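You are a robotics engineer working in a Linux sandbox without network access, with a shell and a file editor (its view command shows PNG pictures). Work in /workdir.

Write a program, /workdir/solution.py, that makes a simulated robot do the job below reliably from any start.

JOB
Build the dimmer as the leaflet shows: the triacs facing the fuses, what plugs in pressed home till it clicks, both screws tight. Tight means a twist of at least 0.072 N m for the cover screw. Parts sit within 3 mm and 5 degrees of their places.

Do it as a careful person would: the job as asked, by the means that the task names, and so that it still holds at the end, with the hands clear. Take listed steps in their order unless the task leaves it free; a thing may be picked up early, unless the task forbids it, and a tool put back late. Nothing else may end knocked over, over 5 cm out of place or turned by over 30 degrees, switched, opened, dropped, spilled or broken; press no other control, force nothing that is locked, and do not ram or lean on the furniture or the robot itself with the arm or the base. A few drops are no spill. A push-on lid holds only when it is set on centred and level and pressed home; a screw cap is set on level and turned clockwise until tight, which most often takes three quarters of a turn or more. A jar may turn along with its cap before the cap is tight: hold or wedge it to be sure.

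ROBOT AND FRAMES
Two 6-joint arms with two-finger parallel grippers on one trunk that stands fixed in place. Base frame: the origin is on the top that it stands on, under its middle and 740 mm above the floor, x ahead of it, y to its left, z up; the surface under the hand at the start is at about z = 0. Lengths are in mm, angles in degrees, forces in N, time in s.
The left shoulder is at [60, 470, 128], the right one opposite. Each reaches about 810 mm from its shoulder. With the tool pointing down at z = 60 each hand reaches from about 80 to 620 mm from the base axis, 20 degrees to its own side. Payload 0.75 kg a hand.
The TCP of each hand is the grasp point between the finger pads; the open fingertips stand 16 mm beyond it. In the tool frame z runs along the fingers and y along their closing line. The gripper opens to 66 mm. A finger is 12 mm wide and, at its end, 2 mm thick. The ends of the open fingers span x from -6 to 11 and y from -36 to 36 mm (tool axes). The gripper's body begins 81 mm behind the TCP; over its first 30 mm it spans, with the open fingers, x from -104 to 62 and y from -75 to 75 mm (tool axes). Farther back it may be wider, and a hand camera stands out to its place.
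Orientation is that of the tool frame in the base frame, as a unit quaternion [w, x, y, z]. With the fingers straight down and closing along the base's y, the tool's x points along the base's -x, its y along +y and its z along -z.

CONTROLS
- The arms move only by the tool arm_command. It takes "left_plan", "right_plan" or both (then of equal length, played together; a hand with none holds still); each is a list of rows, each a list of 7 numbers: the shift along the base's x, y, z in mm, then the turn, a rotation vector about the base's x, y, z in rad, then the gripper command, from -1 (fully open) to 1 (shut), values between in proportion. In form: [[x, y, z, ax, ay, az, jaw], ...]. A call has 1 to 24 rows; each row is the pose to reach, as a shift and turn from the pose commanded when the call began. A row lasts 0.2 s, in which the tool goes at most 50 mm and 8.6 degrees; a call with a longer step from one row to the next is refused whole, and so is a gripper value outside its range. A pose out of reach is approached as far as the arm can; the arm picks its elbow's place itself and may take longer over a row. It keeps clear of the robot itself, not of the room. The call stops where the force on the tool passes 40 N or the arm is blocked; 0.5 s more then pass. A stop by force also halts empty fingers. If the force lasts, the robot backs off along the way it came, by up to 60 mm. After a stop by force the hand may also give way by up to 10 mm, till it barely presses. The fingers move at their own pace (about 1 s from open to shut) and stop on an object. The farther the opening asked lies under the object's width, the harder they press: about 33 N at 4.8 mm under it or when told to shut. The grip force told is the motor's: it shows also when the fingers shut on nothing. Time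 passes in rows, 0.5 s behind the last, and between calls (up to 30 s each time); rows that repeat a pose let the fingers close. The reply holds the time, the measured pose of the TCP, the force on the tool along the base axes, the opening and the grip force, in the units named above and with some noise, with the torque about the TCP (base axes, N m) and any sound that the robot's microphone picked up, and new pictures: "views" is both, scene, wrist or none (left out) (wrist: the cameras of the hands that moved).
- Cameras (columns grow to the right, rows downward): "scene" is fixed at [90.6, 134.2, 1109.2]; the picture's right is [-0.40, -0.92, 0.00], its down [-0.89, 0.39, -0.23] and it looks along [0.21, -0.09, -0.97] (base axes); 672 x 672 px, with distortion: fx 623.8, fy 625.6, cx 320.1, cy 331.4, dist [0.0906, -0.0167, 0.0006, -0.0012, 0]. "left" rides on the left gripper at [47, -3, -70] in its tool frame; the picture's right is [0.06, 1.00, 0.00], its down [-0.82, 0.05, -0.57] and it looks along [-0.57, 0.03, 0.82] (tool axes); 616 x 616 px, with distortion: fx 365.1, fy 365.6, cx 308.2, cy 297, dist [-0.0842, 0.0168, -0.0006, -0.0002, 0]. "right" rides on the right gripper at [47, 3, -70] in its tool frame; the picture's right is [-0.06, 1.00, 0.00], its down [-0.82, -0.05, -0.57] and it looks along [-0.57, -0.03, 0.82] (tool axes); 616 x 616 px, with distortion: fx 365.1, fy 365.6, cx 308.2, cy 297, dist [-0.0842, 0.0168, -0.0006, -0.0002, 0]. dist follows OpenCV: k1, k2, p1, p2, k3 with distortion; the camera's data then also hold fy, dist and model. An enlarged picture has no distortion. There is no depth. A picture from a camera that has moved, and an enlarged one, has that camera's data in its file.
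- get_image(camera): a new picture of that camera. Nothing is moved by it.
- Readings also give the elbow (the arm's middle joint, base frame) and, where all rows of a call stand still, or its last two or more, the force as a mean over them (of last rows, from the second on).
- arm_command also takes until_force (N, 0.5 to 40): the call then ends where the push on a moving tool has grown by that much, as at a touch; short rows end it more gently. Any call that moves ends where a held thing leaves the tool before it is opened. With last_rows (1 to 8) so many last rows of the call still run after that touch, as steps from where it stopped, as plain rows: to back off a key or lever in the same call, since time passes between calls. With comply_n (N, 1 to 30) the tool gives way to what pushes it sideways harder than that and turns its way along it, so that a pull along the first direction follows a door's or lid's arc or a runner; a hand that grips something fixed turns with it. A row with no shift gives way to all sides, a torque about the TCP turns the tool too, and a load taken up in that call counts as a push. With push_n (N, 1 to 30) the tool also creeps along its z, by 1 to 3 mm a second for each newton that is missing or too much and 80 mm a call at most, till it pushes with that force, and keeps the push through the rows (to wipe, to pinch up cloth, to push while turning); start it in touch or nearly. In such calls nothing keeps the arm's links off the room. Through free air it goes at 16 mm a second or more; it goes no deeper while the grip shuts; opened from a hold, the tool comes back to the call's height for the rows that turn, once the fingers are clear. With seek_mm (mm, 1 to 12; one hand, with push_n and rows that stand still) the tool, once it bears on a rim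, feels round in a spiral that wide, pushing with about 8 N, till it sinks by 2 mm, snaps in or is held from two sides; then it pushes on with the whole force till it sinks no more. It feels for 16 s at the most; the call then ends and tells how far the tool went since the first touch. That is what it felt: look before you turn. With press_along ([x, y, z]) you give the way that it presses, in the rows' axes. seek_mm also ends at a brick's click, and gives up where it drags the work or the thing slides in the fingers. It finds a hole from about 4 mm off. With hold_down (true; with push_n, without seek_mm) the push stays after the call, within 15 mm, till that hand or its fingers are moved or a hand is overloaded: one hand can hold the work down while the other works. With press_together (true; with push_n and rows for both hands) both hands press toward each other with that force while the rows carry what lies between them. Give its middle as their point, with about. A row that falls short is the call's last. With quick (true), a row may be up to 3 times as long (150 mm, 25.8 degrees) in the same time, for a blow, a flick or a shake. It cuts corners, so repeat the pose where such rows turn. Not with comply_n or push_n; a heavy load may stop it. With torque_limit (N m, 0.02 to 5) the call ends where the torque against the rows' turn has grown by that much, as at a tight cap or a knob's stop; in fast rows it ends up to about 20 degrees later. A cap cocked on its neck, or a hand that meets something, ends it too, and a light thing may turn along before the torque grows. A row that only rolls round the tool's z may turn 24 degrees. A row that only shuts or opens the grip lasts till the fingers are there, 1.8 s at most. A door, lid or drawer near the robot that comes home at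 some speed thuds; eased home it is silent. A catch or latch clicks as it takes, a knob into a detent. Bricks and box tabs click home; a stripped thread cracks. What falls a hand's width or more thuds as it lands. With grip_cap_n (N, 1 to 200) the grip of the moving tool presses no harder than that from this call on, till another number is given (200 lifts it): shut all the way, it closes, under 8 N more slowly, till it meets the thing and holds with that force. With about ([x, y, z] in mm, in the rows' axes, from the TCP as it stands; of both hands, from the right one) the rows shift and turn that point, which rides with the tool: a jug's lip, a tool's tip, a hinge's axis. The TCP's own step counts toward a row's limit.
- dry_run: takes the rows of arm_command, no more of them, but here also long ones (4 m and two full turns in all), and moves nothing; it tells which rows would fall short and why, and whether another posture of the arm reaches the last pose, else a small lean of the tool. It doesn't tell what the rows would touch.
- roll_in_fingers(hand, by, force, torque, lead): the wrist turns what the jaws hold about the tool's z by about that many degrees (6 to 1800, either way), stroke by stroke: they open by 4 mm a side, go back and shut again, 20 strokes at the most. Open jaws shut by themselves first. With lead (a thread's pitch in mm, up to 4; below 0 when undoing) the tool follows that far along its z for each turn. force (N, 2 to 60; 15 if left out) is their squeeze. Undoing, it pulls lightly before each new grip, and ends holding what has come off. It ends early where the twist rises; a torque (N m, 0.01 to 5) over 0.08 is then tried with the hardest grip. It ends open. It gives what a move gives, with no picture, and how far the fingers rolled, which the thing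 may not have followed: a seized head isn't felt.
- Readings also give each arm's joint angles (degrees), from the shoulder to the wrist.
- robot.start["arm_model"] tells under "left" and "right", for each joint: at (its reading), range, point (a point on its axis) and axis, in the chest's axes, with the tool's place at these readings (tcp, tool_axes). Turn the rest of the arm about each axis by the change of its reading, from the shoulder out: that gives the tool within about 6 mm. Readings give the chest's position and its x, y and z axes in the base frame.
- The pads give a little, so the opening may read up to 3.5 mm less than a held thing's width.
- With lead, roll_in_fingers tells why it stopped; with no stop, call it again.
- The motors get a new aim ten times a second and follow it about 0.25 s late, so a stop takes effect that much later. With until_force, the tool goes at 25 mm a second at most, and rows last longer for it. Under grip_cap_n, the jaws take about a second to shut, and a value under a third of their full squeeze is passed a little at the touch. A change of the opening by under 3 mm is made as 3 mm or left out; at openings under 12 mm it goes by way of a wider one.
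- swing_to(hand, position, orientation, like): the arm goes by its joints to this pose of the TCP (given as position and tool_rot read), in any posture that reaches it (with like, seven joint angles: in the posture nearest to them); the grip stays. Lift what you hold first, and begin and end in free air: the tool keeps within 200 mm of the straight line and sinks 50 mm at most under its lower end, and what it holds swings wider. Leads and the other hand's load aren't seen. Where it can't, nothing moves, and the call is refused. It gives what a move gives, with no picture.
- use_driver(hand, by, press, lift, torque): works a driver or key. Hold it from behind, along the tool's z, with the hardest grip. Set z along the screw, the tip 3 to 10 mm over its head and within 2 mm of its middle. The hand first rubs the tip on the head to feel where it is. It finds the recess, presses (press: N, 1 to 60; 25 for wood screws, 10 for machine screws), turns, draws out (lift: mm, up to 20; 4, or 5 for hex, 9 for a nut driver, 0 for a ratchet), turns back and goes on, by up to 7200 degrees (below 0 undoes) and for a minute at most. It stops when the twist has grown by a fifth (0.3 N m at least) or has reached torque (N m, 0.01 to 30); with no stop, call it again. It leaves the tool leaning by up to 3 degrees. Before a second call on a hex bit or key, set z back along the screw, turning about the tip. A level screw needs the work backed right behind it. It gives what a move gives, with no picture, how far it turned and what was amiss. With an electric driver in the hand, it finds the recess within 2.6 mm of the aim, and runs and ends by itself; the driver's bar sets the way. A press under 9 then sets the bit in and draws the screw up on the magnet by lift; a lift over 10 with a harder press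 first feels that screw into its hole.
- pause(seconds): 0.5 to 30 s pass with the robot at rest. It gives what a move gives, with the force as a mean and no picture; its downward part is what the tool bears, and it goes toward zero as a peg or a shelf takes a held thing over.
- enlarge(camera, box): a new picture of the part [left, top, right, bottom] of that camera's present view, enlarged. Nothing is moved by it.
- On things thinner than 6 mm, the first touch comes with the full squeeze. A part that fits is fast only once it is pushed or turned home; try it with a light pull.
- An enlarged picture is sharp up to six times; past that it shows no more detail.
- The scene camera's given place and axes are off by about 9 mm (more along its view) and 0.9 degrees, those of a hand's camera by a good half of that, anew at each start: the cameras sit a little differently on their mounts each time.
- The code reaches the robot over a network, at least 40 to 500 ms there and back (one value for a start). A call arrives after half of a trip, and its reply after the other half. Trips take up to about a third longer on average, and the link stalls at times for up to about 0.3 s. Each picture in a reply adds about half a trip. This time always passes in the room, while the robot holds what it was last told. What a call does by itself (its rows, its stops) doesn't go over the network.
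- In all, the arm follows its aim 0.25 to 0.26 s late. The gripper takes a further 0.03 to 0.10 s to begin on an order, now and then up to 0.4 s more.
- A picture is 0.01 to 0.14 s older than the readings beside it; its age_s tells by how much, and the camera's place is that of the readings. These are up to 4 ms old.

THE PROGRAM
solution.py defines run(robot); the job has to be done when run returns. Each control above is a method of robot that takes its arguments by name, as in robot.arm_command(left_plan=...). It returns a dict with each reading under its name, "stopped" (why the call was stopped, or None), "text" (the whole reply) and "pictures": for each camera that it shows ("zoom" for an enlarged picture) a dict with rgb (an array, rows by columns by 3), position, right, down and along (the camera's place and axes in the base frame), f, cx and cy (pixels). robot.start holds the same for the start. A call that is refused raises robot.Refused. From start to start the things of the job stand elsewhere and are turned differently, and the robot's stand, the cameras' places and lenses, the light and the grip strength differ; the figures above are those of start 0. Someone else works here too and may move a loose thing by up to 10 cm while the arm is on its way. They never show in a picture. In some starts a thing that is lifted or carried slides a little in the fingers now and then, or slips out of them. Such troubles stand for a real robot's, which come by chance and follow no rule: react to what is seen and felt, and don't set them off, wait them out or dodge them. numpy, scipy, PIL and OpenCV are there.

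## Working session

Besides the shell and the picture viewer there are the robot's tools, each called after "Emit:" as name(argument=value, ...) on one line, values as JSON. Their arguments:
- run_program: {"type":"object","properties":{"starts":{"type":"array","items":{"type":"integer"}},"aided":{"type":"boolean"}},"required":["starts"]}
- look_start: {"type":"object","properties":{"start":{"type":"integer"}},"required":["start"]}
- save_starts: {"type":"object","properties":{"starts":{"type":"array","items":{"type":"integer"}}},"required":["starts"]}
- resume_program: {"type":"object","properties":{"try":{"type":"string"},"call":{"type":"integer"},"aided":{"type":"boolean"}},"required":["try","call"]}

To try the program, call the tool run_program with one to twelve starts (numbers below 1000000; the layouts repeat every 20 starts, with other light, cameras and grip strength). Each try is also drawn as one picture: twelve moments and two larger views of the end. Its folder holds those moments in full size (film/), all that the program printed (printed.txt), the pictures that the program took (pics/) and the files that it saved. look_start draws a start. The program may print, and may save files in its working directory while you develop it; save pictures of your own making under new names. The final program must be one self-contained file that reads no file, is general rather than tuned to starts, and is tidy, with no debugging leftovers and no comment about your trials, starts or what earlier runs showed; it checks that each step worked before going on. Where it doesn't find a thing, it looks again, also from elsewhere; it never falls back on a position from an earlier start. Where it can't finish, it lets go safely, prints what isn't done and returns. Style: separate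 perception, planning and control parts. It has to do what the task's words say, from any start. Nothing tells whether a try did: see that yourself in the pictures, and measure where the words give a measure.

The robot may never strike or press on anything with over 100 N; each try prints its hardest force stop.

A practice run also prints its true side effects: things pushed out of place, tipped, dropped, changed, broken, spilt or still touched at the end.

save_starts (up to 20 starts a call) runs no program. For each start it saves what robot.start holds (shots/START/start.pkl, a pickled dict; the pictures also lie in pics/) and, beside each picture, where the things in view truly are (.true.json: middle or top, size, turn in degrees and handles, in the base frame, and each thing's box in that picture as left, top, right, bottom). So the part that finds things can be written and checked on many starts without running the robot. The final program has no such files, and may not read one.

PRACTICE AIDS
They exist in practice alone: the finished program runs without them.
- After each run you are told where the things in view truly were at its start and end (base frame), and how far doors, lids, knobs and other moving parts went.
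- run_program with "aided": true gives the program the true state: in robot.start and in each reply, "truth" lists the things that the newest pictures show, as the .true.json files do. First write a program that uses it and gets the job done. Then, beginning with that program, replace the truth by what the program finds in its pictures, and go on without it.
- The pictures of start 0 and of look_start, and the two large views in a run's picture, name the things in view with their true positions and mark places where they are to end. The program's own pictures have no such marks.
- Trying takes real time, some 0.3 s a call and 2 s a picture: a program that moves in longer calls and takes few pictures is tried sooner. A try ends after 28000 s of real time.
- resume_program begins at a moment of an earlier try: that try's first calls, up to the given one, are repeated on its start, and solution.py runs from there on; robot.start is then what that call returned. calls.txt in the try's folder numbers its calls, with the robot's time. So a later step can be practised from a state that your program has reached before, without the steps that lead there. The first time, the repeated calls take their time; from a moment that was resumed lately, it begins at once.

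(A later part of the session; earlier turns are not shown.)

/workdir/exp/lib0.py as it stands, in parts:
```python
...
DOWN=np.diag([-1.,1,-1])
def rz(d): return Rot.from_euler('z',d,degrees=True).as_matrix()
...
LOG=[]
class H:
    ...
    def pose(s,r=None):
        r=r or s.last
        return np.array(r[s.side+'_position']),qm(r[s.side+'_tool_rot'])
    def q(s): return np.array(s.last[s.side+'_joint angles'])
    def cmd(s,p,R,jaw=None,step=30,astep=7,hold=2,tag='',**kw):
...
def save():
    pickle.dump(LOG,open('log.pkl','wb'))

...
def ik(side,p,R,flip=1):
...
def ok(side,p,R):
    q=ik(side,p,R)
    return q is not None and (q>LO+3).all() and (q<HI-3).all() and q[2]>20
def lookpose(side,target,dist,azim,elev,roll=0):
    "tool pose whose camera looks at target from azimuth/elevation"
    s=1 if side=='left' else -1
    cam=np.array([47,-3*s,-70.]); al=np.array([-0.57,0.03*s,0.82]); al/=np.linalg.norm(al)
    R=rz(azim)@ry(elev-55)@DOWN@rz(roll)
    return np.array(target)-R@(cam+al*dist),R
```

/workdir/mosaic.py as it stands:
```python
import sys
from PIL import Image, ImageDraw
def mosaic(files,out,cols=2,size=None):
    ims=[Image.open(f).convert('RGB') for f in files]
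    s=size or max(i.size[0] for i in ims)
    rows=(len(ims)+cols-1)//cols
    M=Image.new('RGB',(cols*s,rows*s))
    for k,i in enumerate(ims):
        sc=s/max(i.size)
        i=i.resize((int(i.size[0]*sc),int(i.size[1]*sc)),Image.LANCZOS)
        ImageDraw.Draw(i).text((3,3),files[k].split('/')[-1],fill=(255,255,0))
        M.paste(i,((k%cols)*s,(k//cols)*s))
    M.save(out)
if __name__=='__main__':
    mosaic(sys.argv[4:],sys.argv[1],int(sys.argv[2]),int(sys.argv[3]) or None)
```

View /tmp/a.png

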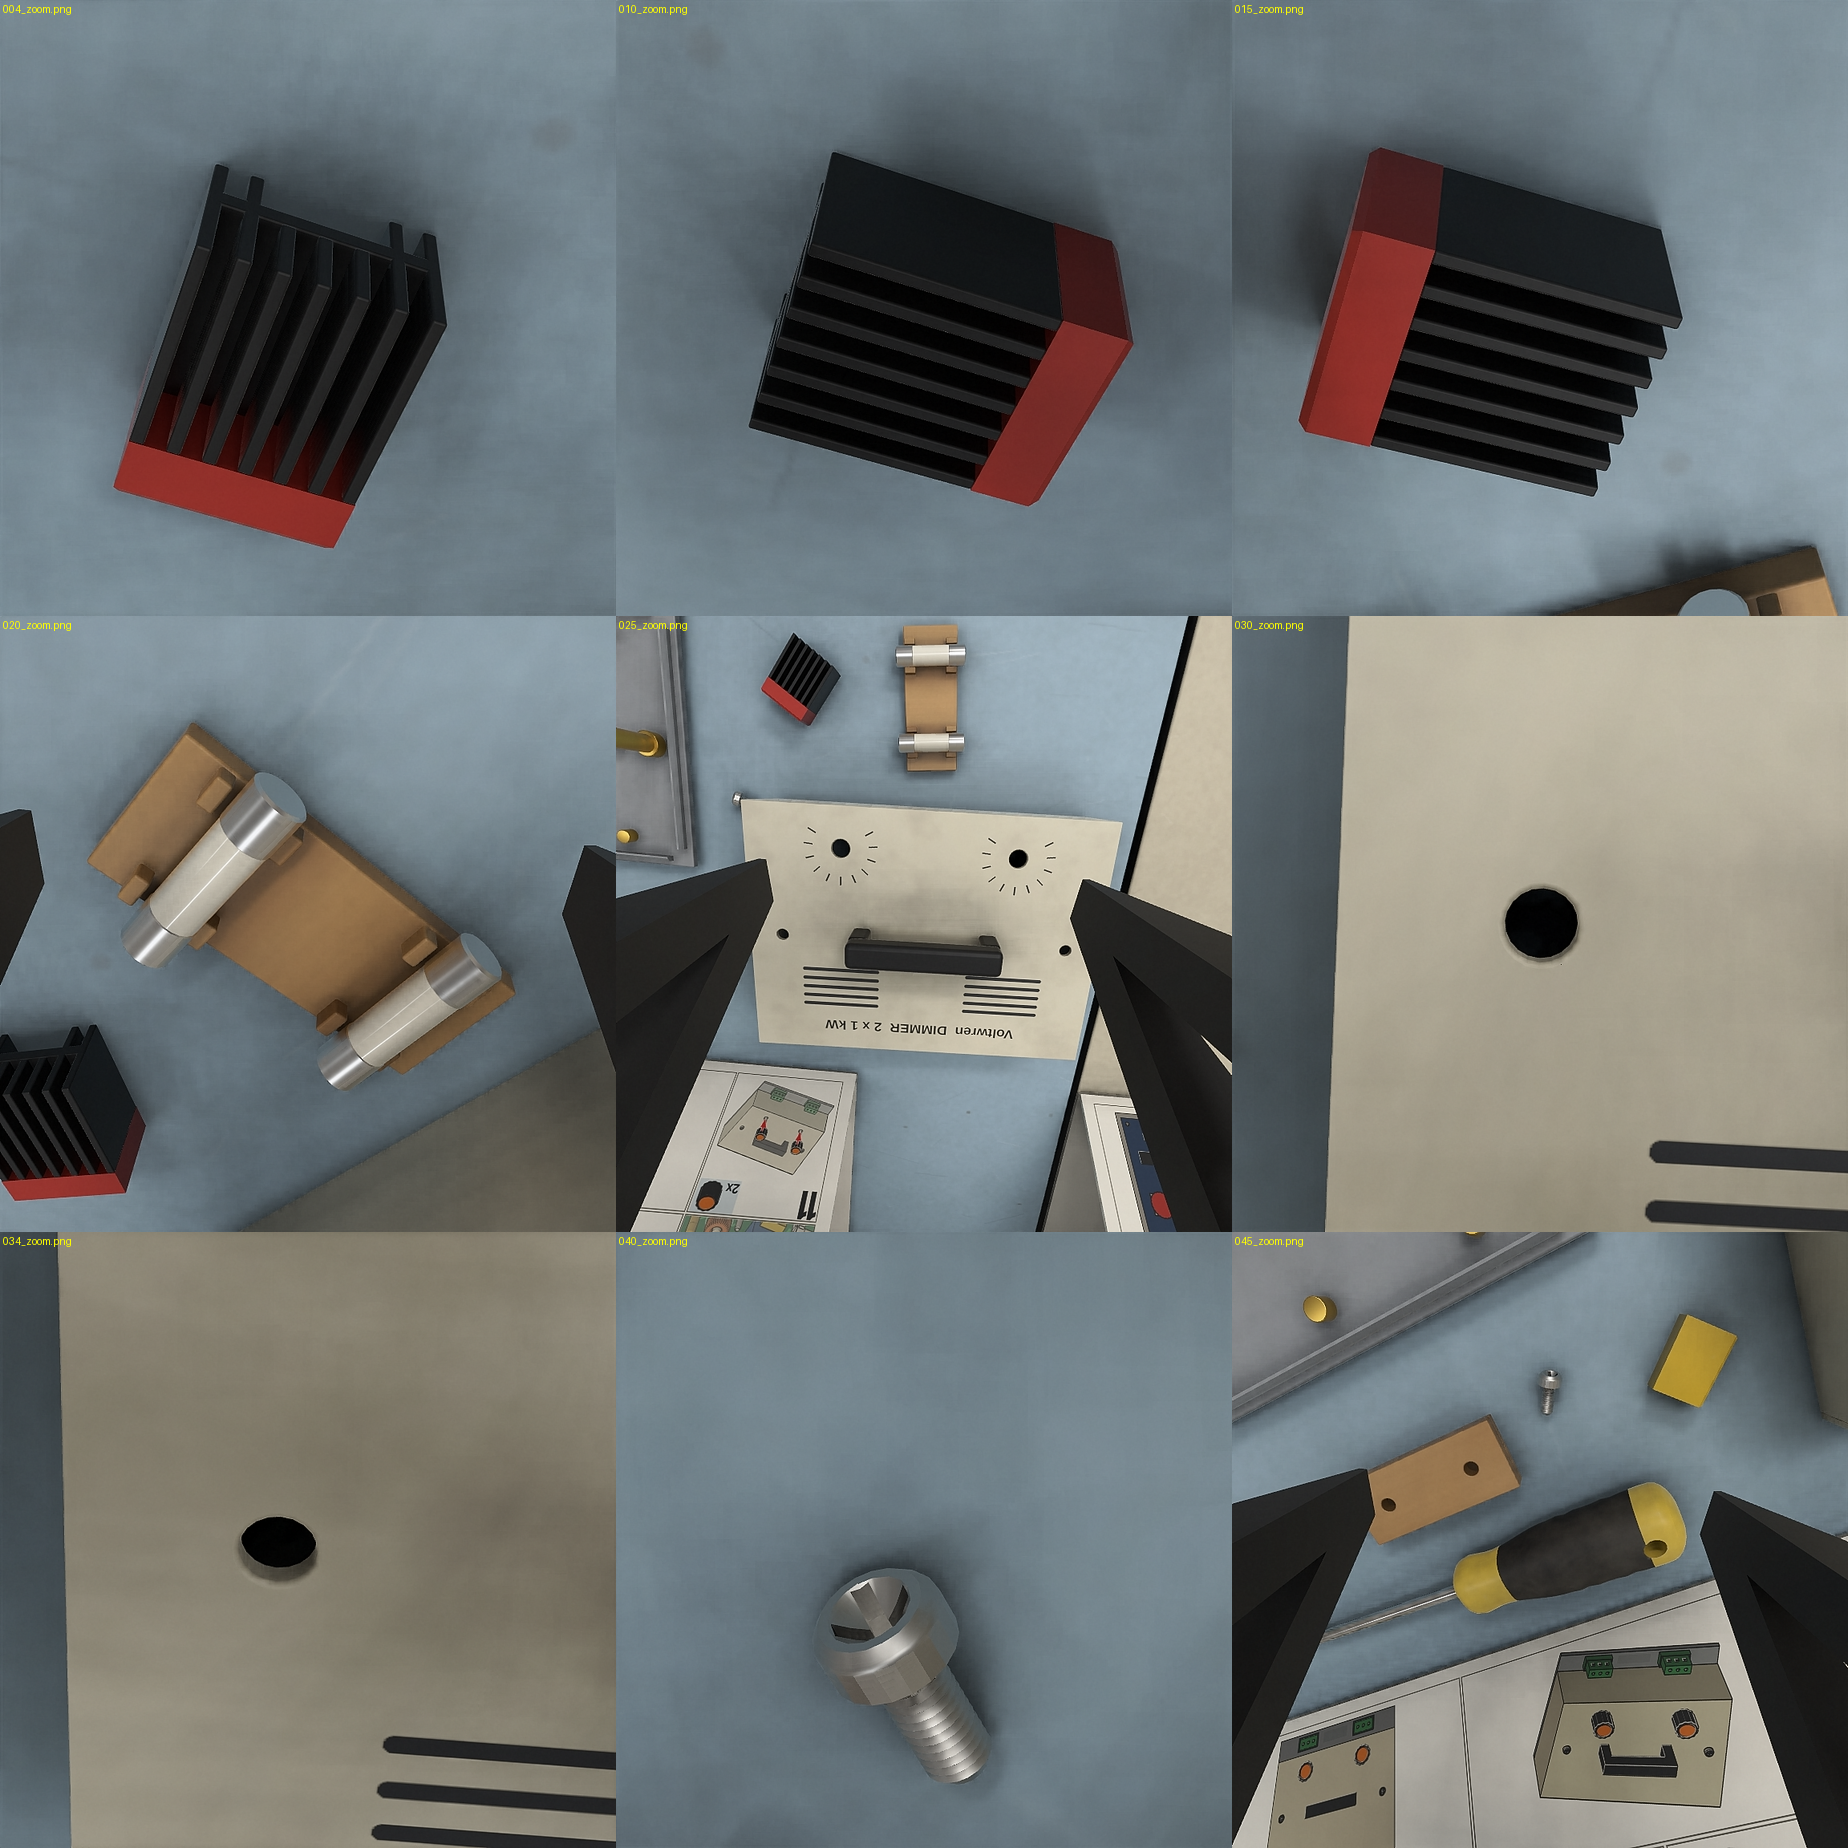

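View /tmp/b.png

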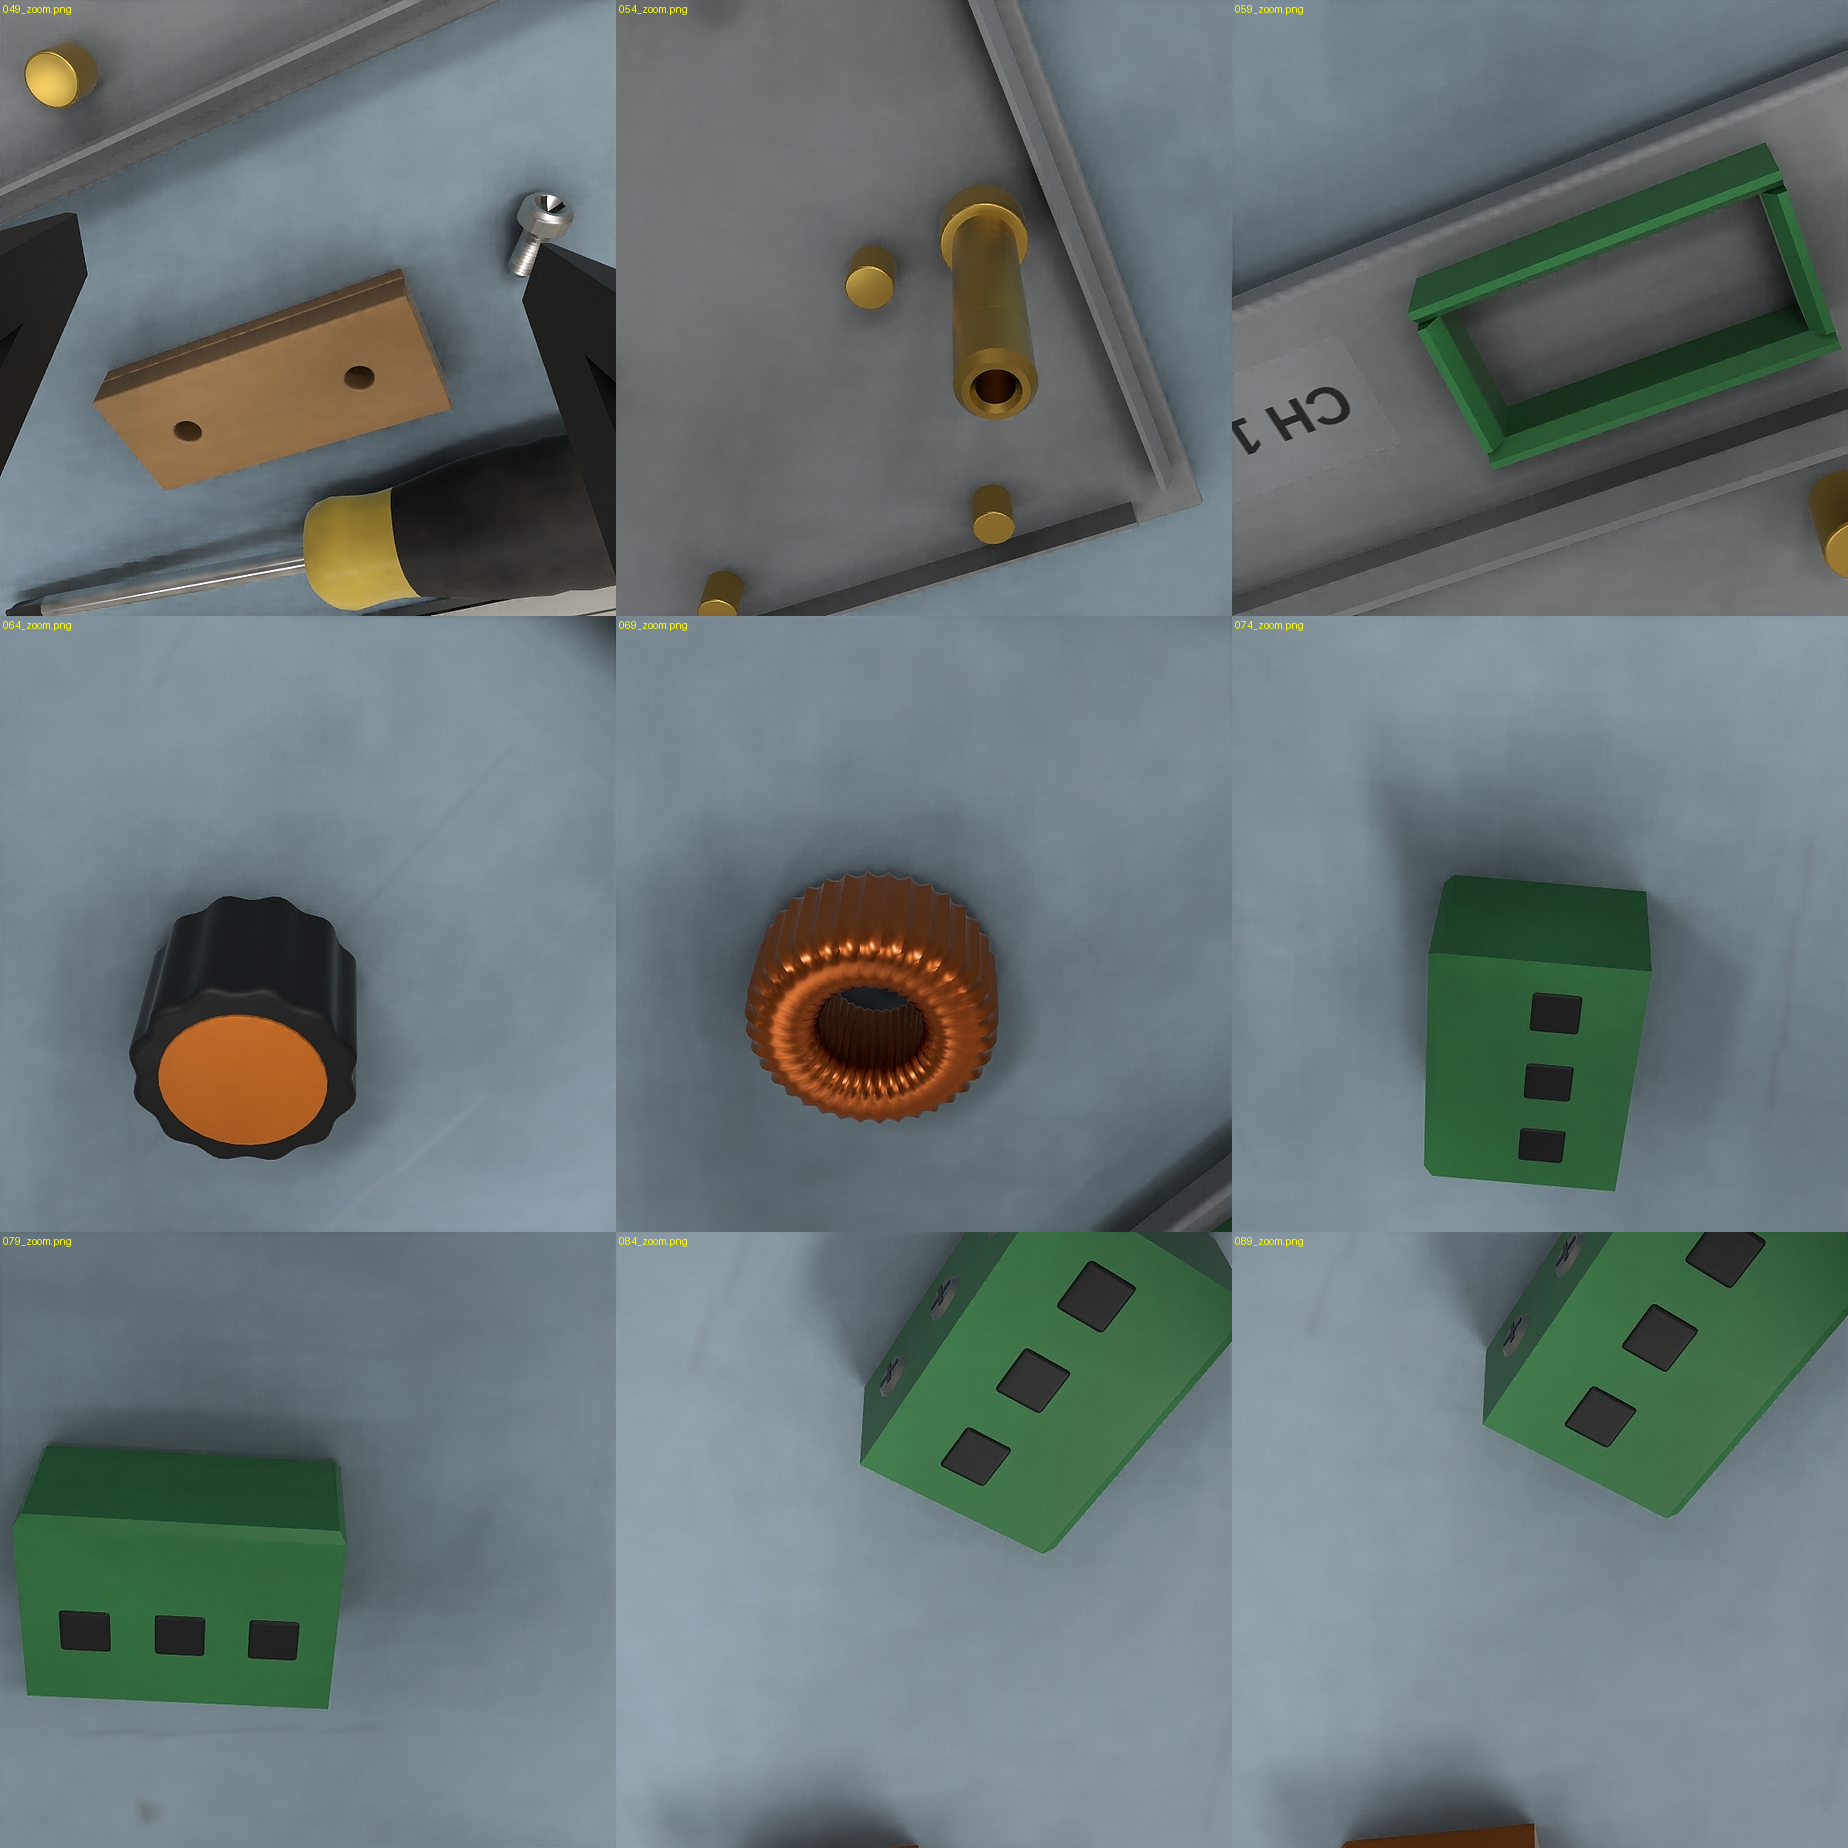

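```bash
cd /workdir; cat > exp/plan.py <<'E'
import sys,json; sys.path.insert(0,'/workdir/exp')
from lib0 import *
def load(f):
    d=json.load(open(f.replace('.png','.json'))); d['rgb']=cv2.imread(f)[:,:,::-1]; return d
def proj(d,P):
    X=(P-np.array(d['position']))@np.array([d['right'],d['down'],d['along']]).T
    return X[...,:2]/X[...,2:]*d['f']+[d['cx'],d['cy']]
def planview(d,c,yaw,z,hw,hh,s):
    u,v=np.meshgrid(np.arange(-hw,hw,1/s),np.arange(hh,-hh,-1/s))
    P=np.stack([u,v,0*u],-1)@rz(yaw).T+[c[0],c[1],z]
    m=proj(d,P).astype(np.float32)
    im=cv2.remap(np.ascontiguousarray(d['rgb'][:,:,::-1]),m[...,0],m[...,1],cv2.INTER_CUBIC)
    im=np.clip(im*1.4,0,255).astype(np.uint8)
    for x in range(-hw//10*10,hw,10):
        X=int((x+hw)*s); cv2.line(im,(X,0),(X,8),(255,255,255)); cv2.putText(im,str(x),(X-10,20),0,0.35,(255,255,255))
    for y in range(-hh//10*10,hh,10):
        Y=int((hh-y)*s); cv2.line(im,(0,Y),(8,Y),(255,255,255)); cv2.putText(im,str(y),(10,Y+4),0,0.35,(255,255,255))
    return im
def back(d,uv,z):
    r=np.array([(uv[0]-d['cx'])/d['f'],(uv[1]-d['cy'])/d['f'],1])@np.array([d['right'],d['down'],d['along']])
    p=np.array(d['position']); return p+r*(z-p[2])/r[2]
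if __name__=='__main__':
    d=load('runs/002_start0/pics/009_zoom.png')
    C=np.array([back(d,u,1.6) for u in [(705-672,235),(1184-672,81),(1305-672,401),(817-672,562)]]); print(C,np.linalg.norm(C-np.roll(C,1,0),axis=1))
    e=C[0]-C[1]+C[3]-C[2]; yaw=np.degrees(np.arctan2(e[1],e[0])); print(C.mean(0),yaw)
    a=planview(d,C.mean(0),yaw,1.6,105,75,5)
    d=load('runs/002_start0/pics/008_zoom.png')
    C=np.array([back(d,u,3) for u in [(-6,218),(461,32),(634,440),(140,652)]]); print(C,np.linalg.norm(C-np.roll(C,1,0),axis=1))
    e=C[1]-C[0]+C[2]-C[3]; yaw=np.degrees(np.arctan2(e[1],e[0])); print(C.mean(0),yaw)
    b=planview(d,C.mean(0),yaw,3,105,95,5)
    cv2.imwrite('/tmp/a.png',np.vstack([a,b]))
E
python3 exp/plan.py
```

```text
[[ 498.08   67.32    1.6 ]
 [ 483.84 -109.34    1.6 ]
 [ 359.86  -99.26    1.6 ]
 [ 374.08   77.06    1.6 ]] [124.38 177.23 124.38 176.9 ]
[428.97 -16.05   1.6 ] 85.38961703913553
[[430.59 304.11   3.  ]
 [427.94 115.41   3.  ]
 [257.07 115.83   3.  ]
 [257.17 311.07   3.  ]] [173.56 188.72 170.87 195.23]
[343.19 211.61   3.  ] -90.41150458839454
```

View /tmp/a.png

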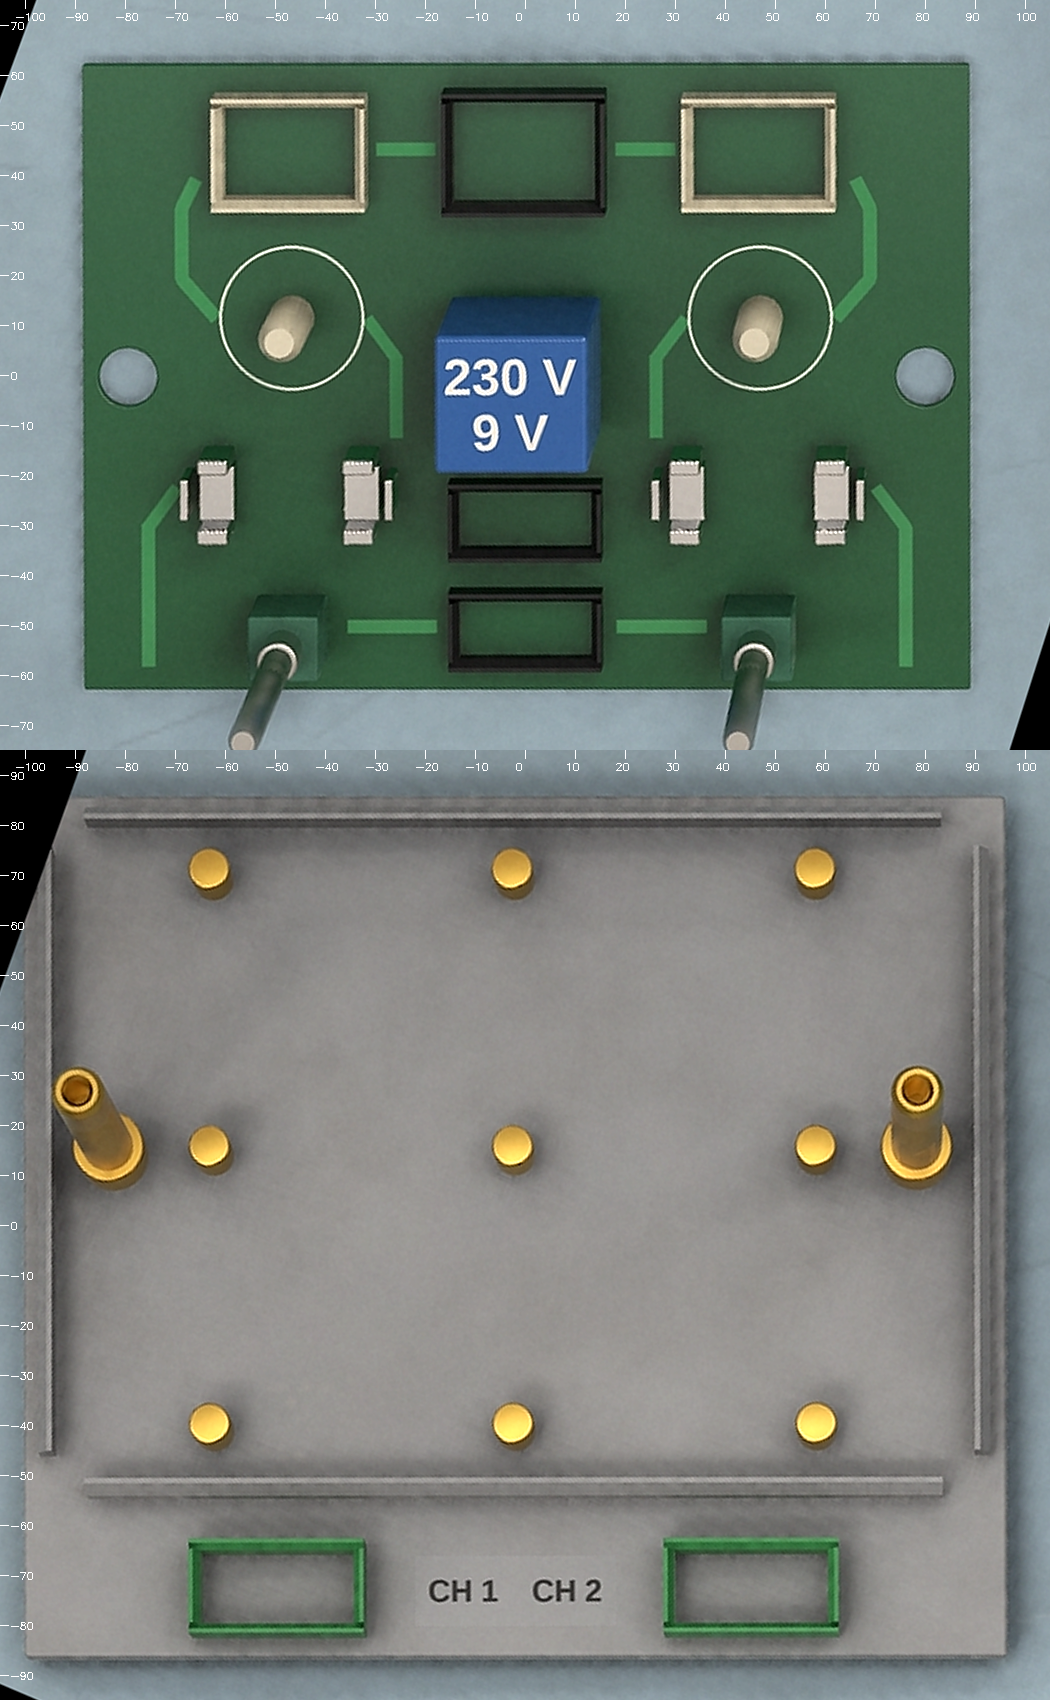

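```bash
cd /workdir; cat > exp/e4.py <<'E'
def run(robot):
    Hs={}
    for sd in ('left','right'):
        h=Hs[sd]=H(robot,sd); h.log=(lambda h:lambda tag:LOG.append(dict(tag=tag,side=h.side,cp=h.cp,cR=h.cR,reply=h.last)))(h)
    L,Rr=Hs['left'],Hs['right']
    def zoomed(sd,zoom):
        h=308/zoom
        r=robot.enlarge(camera=sd,box=[int(308-h),int(297-h),int(308+h),int(297+h)])
        LOG[-1]['zoom']=r['pictures']['zoom']
    def look(sd,name,t,dist,az,el,zoom=2.5):
        A=Hs[sd]
        p,R=lookpose(sd,t,dist,az,el)
        if not ok(sd,p,R): print('no',name,az,el,ik(sd,p,R)); return
        up=lambda p:np.array([p[0],p[1],max(p[2],140)])
        A.cmd(up(A.cp),A.cR,hold=0,step=45); A.cmd(up(p),R,hold=0,step=45,astep=8); A.cmd(p,R,tag=name)
        zoomed(sd,zoom)
    look('left','clip',[423,33,10],135,-50,35,3)
    look('left','clip',[465,33,10],135,-5,35,3)
    look('left','sock',[400,-14,5],135,-80,30,2)
    look('left','board',[445,-14,5],220,-50,45,1.2)
    L.cmd([300,80,200],DOWN)
    look('right','grip',[300,80,245],260,90,5,1.3)
    L.cmd([300,80,200],rz(-90)@DOWN,tag='grip'); zoomed('right',1.3)
    L.cmd([300,80,200],rz(-90)@DOWN,jaw=0.3,hold=5,tag='grip'); zoomed('right',2.5); print(L.last['left_opening'])
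    L.cmd([300,80,230],rz(-90)@DOWN,jaw=1,hold=5,tag='grip'); zoomed('right',3); print(L.last['left_opening'])
    L.cmd([300,80,230],DOWN,jaw=1,hold=5,tag='grip'); zoomed('right',3)
    L.cmd([300,300,230],DOWN,jaw=-1)
    look('right','board',[445,-14,5],220,50,45,1.2)
    look('right','board',[445,-14,5],200,90,50,1.1)
    save()
E
cat exp/lib0.py exp/e4.py > solution.py
```

```text
(no output)
```

Emit:
run_program(starts=[0])

```text
start 0: the program ran to its end; ended at 62 s after 38 calls; force stops 0; side effects: none; picture: runs/006_start0/film.png
truly, at the start (base frame, mm): dimmer board middle [445.0, -14.0, 31.0], turned 86.0 degrees; ring choke middle [222.0, 264.0, 7.0], turned -60.0 degrees; ring choke middle [210.0, 330.0, 7.0], turned -109.0 degrees; dimmer cover middle [462.0, 466.0, 41.0], turned -88.0 degrees; cartridge fuse middle [310.0, 454.0, 11.0], turned -84.0 degrees; triac module middle [217.0, 506.0, 9.0], turned -43.0 degrees; yellow capacitor middle [203.0, 120.0, 6.0], turned 137.0 degrees; terminal block middle [150.0, 230.0, 7.0], turned 82.0 degrees; black knob middle [282.0, -33.0, 9.0], turned 52.0 degrees; cover screw middle [398.0, 347.0, 3.0], turned 127.0 degrees; cartridge fuse middle [354.0, 459.0, 11.0], turned -84.0 degrees; triac module middle [329.0, 383.0, 9.0], turned -122.0 degrees; yellow capacitor middle [495.0, 327.0, 6.0], turned -44.0 degrees; terminal block middle [126.0, 61.0, 7.0], turned -120.0 degrees; black knob middle [299.0, 58.0, 9.0], turned -83.0 degrees; cover screw middle [484.0, 275.0, 3.0], turned 21.0 degrees
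truly, at the end (base frame, mm): dimmer board middle [445.0, -14.0, 31.0], turned 86.0 degrees; ring choke middle [222.0, 264.0, 7.0], turned -60.0 degrees; ring choke middle [210.0, 330.0, 7.0], turned -109.0 degrees; dimmer cover middle [462.0, 466.0, 41.0], turned -88.0 degrees; cartridge fuse middle [310.0, 454.0, 11.0], turned -84.0 degrees; triac module middle [217.0, 506.0, 9.0], turned -43.0 degrees; yellow capacitor middle [203.0, 120.0, 6.0], turned 137.0 degrees; terminal block middle [150.0, 230.0, 7.0], turned 82.0 degrees; black knob middle [282.0, -33.0, 9.0], turned 52.0 degrees; cover screw middle [398.0, 347.0, 3.0], turned 127.0 degrees; cartridge fuse middle [354.0, 459.0, 11.0], turned -84.0 degrees; triac module middle [329.0, 383.0, 9.0], turned -122.0 degrees; yellow capacitor middle [495.0, 327.0, 6.0], turned -44.0 degrees; terminal block middle [126.0, 61.0, 7.0], turned -120.0 degrees; black knob middle [299.0, 58.0, 9.0], turned -83.0 degrees; cover screw middle [484.0, 275.0, 3.0], turned 21.0 degrees
23.3
0.0
```

```bash
cd /workdir; R=$(ls -d runs/* | tail -1); cut -c1-150 $R/printed.txt; F=($(ls $R/pics/*zoom.png)); python3 mosaic.py /tmp/a.png 3 0 ${F[@]:0:9}
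```

```text
23.3
0.0
```

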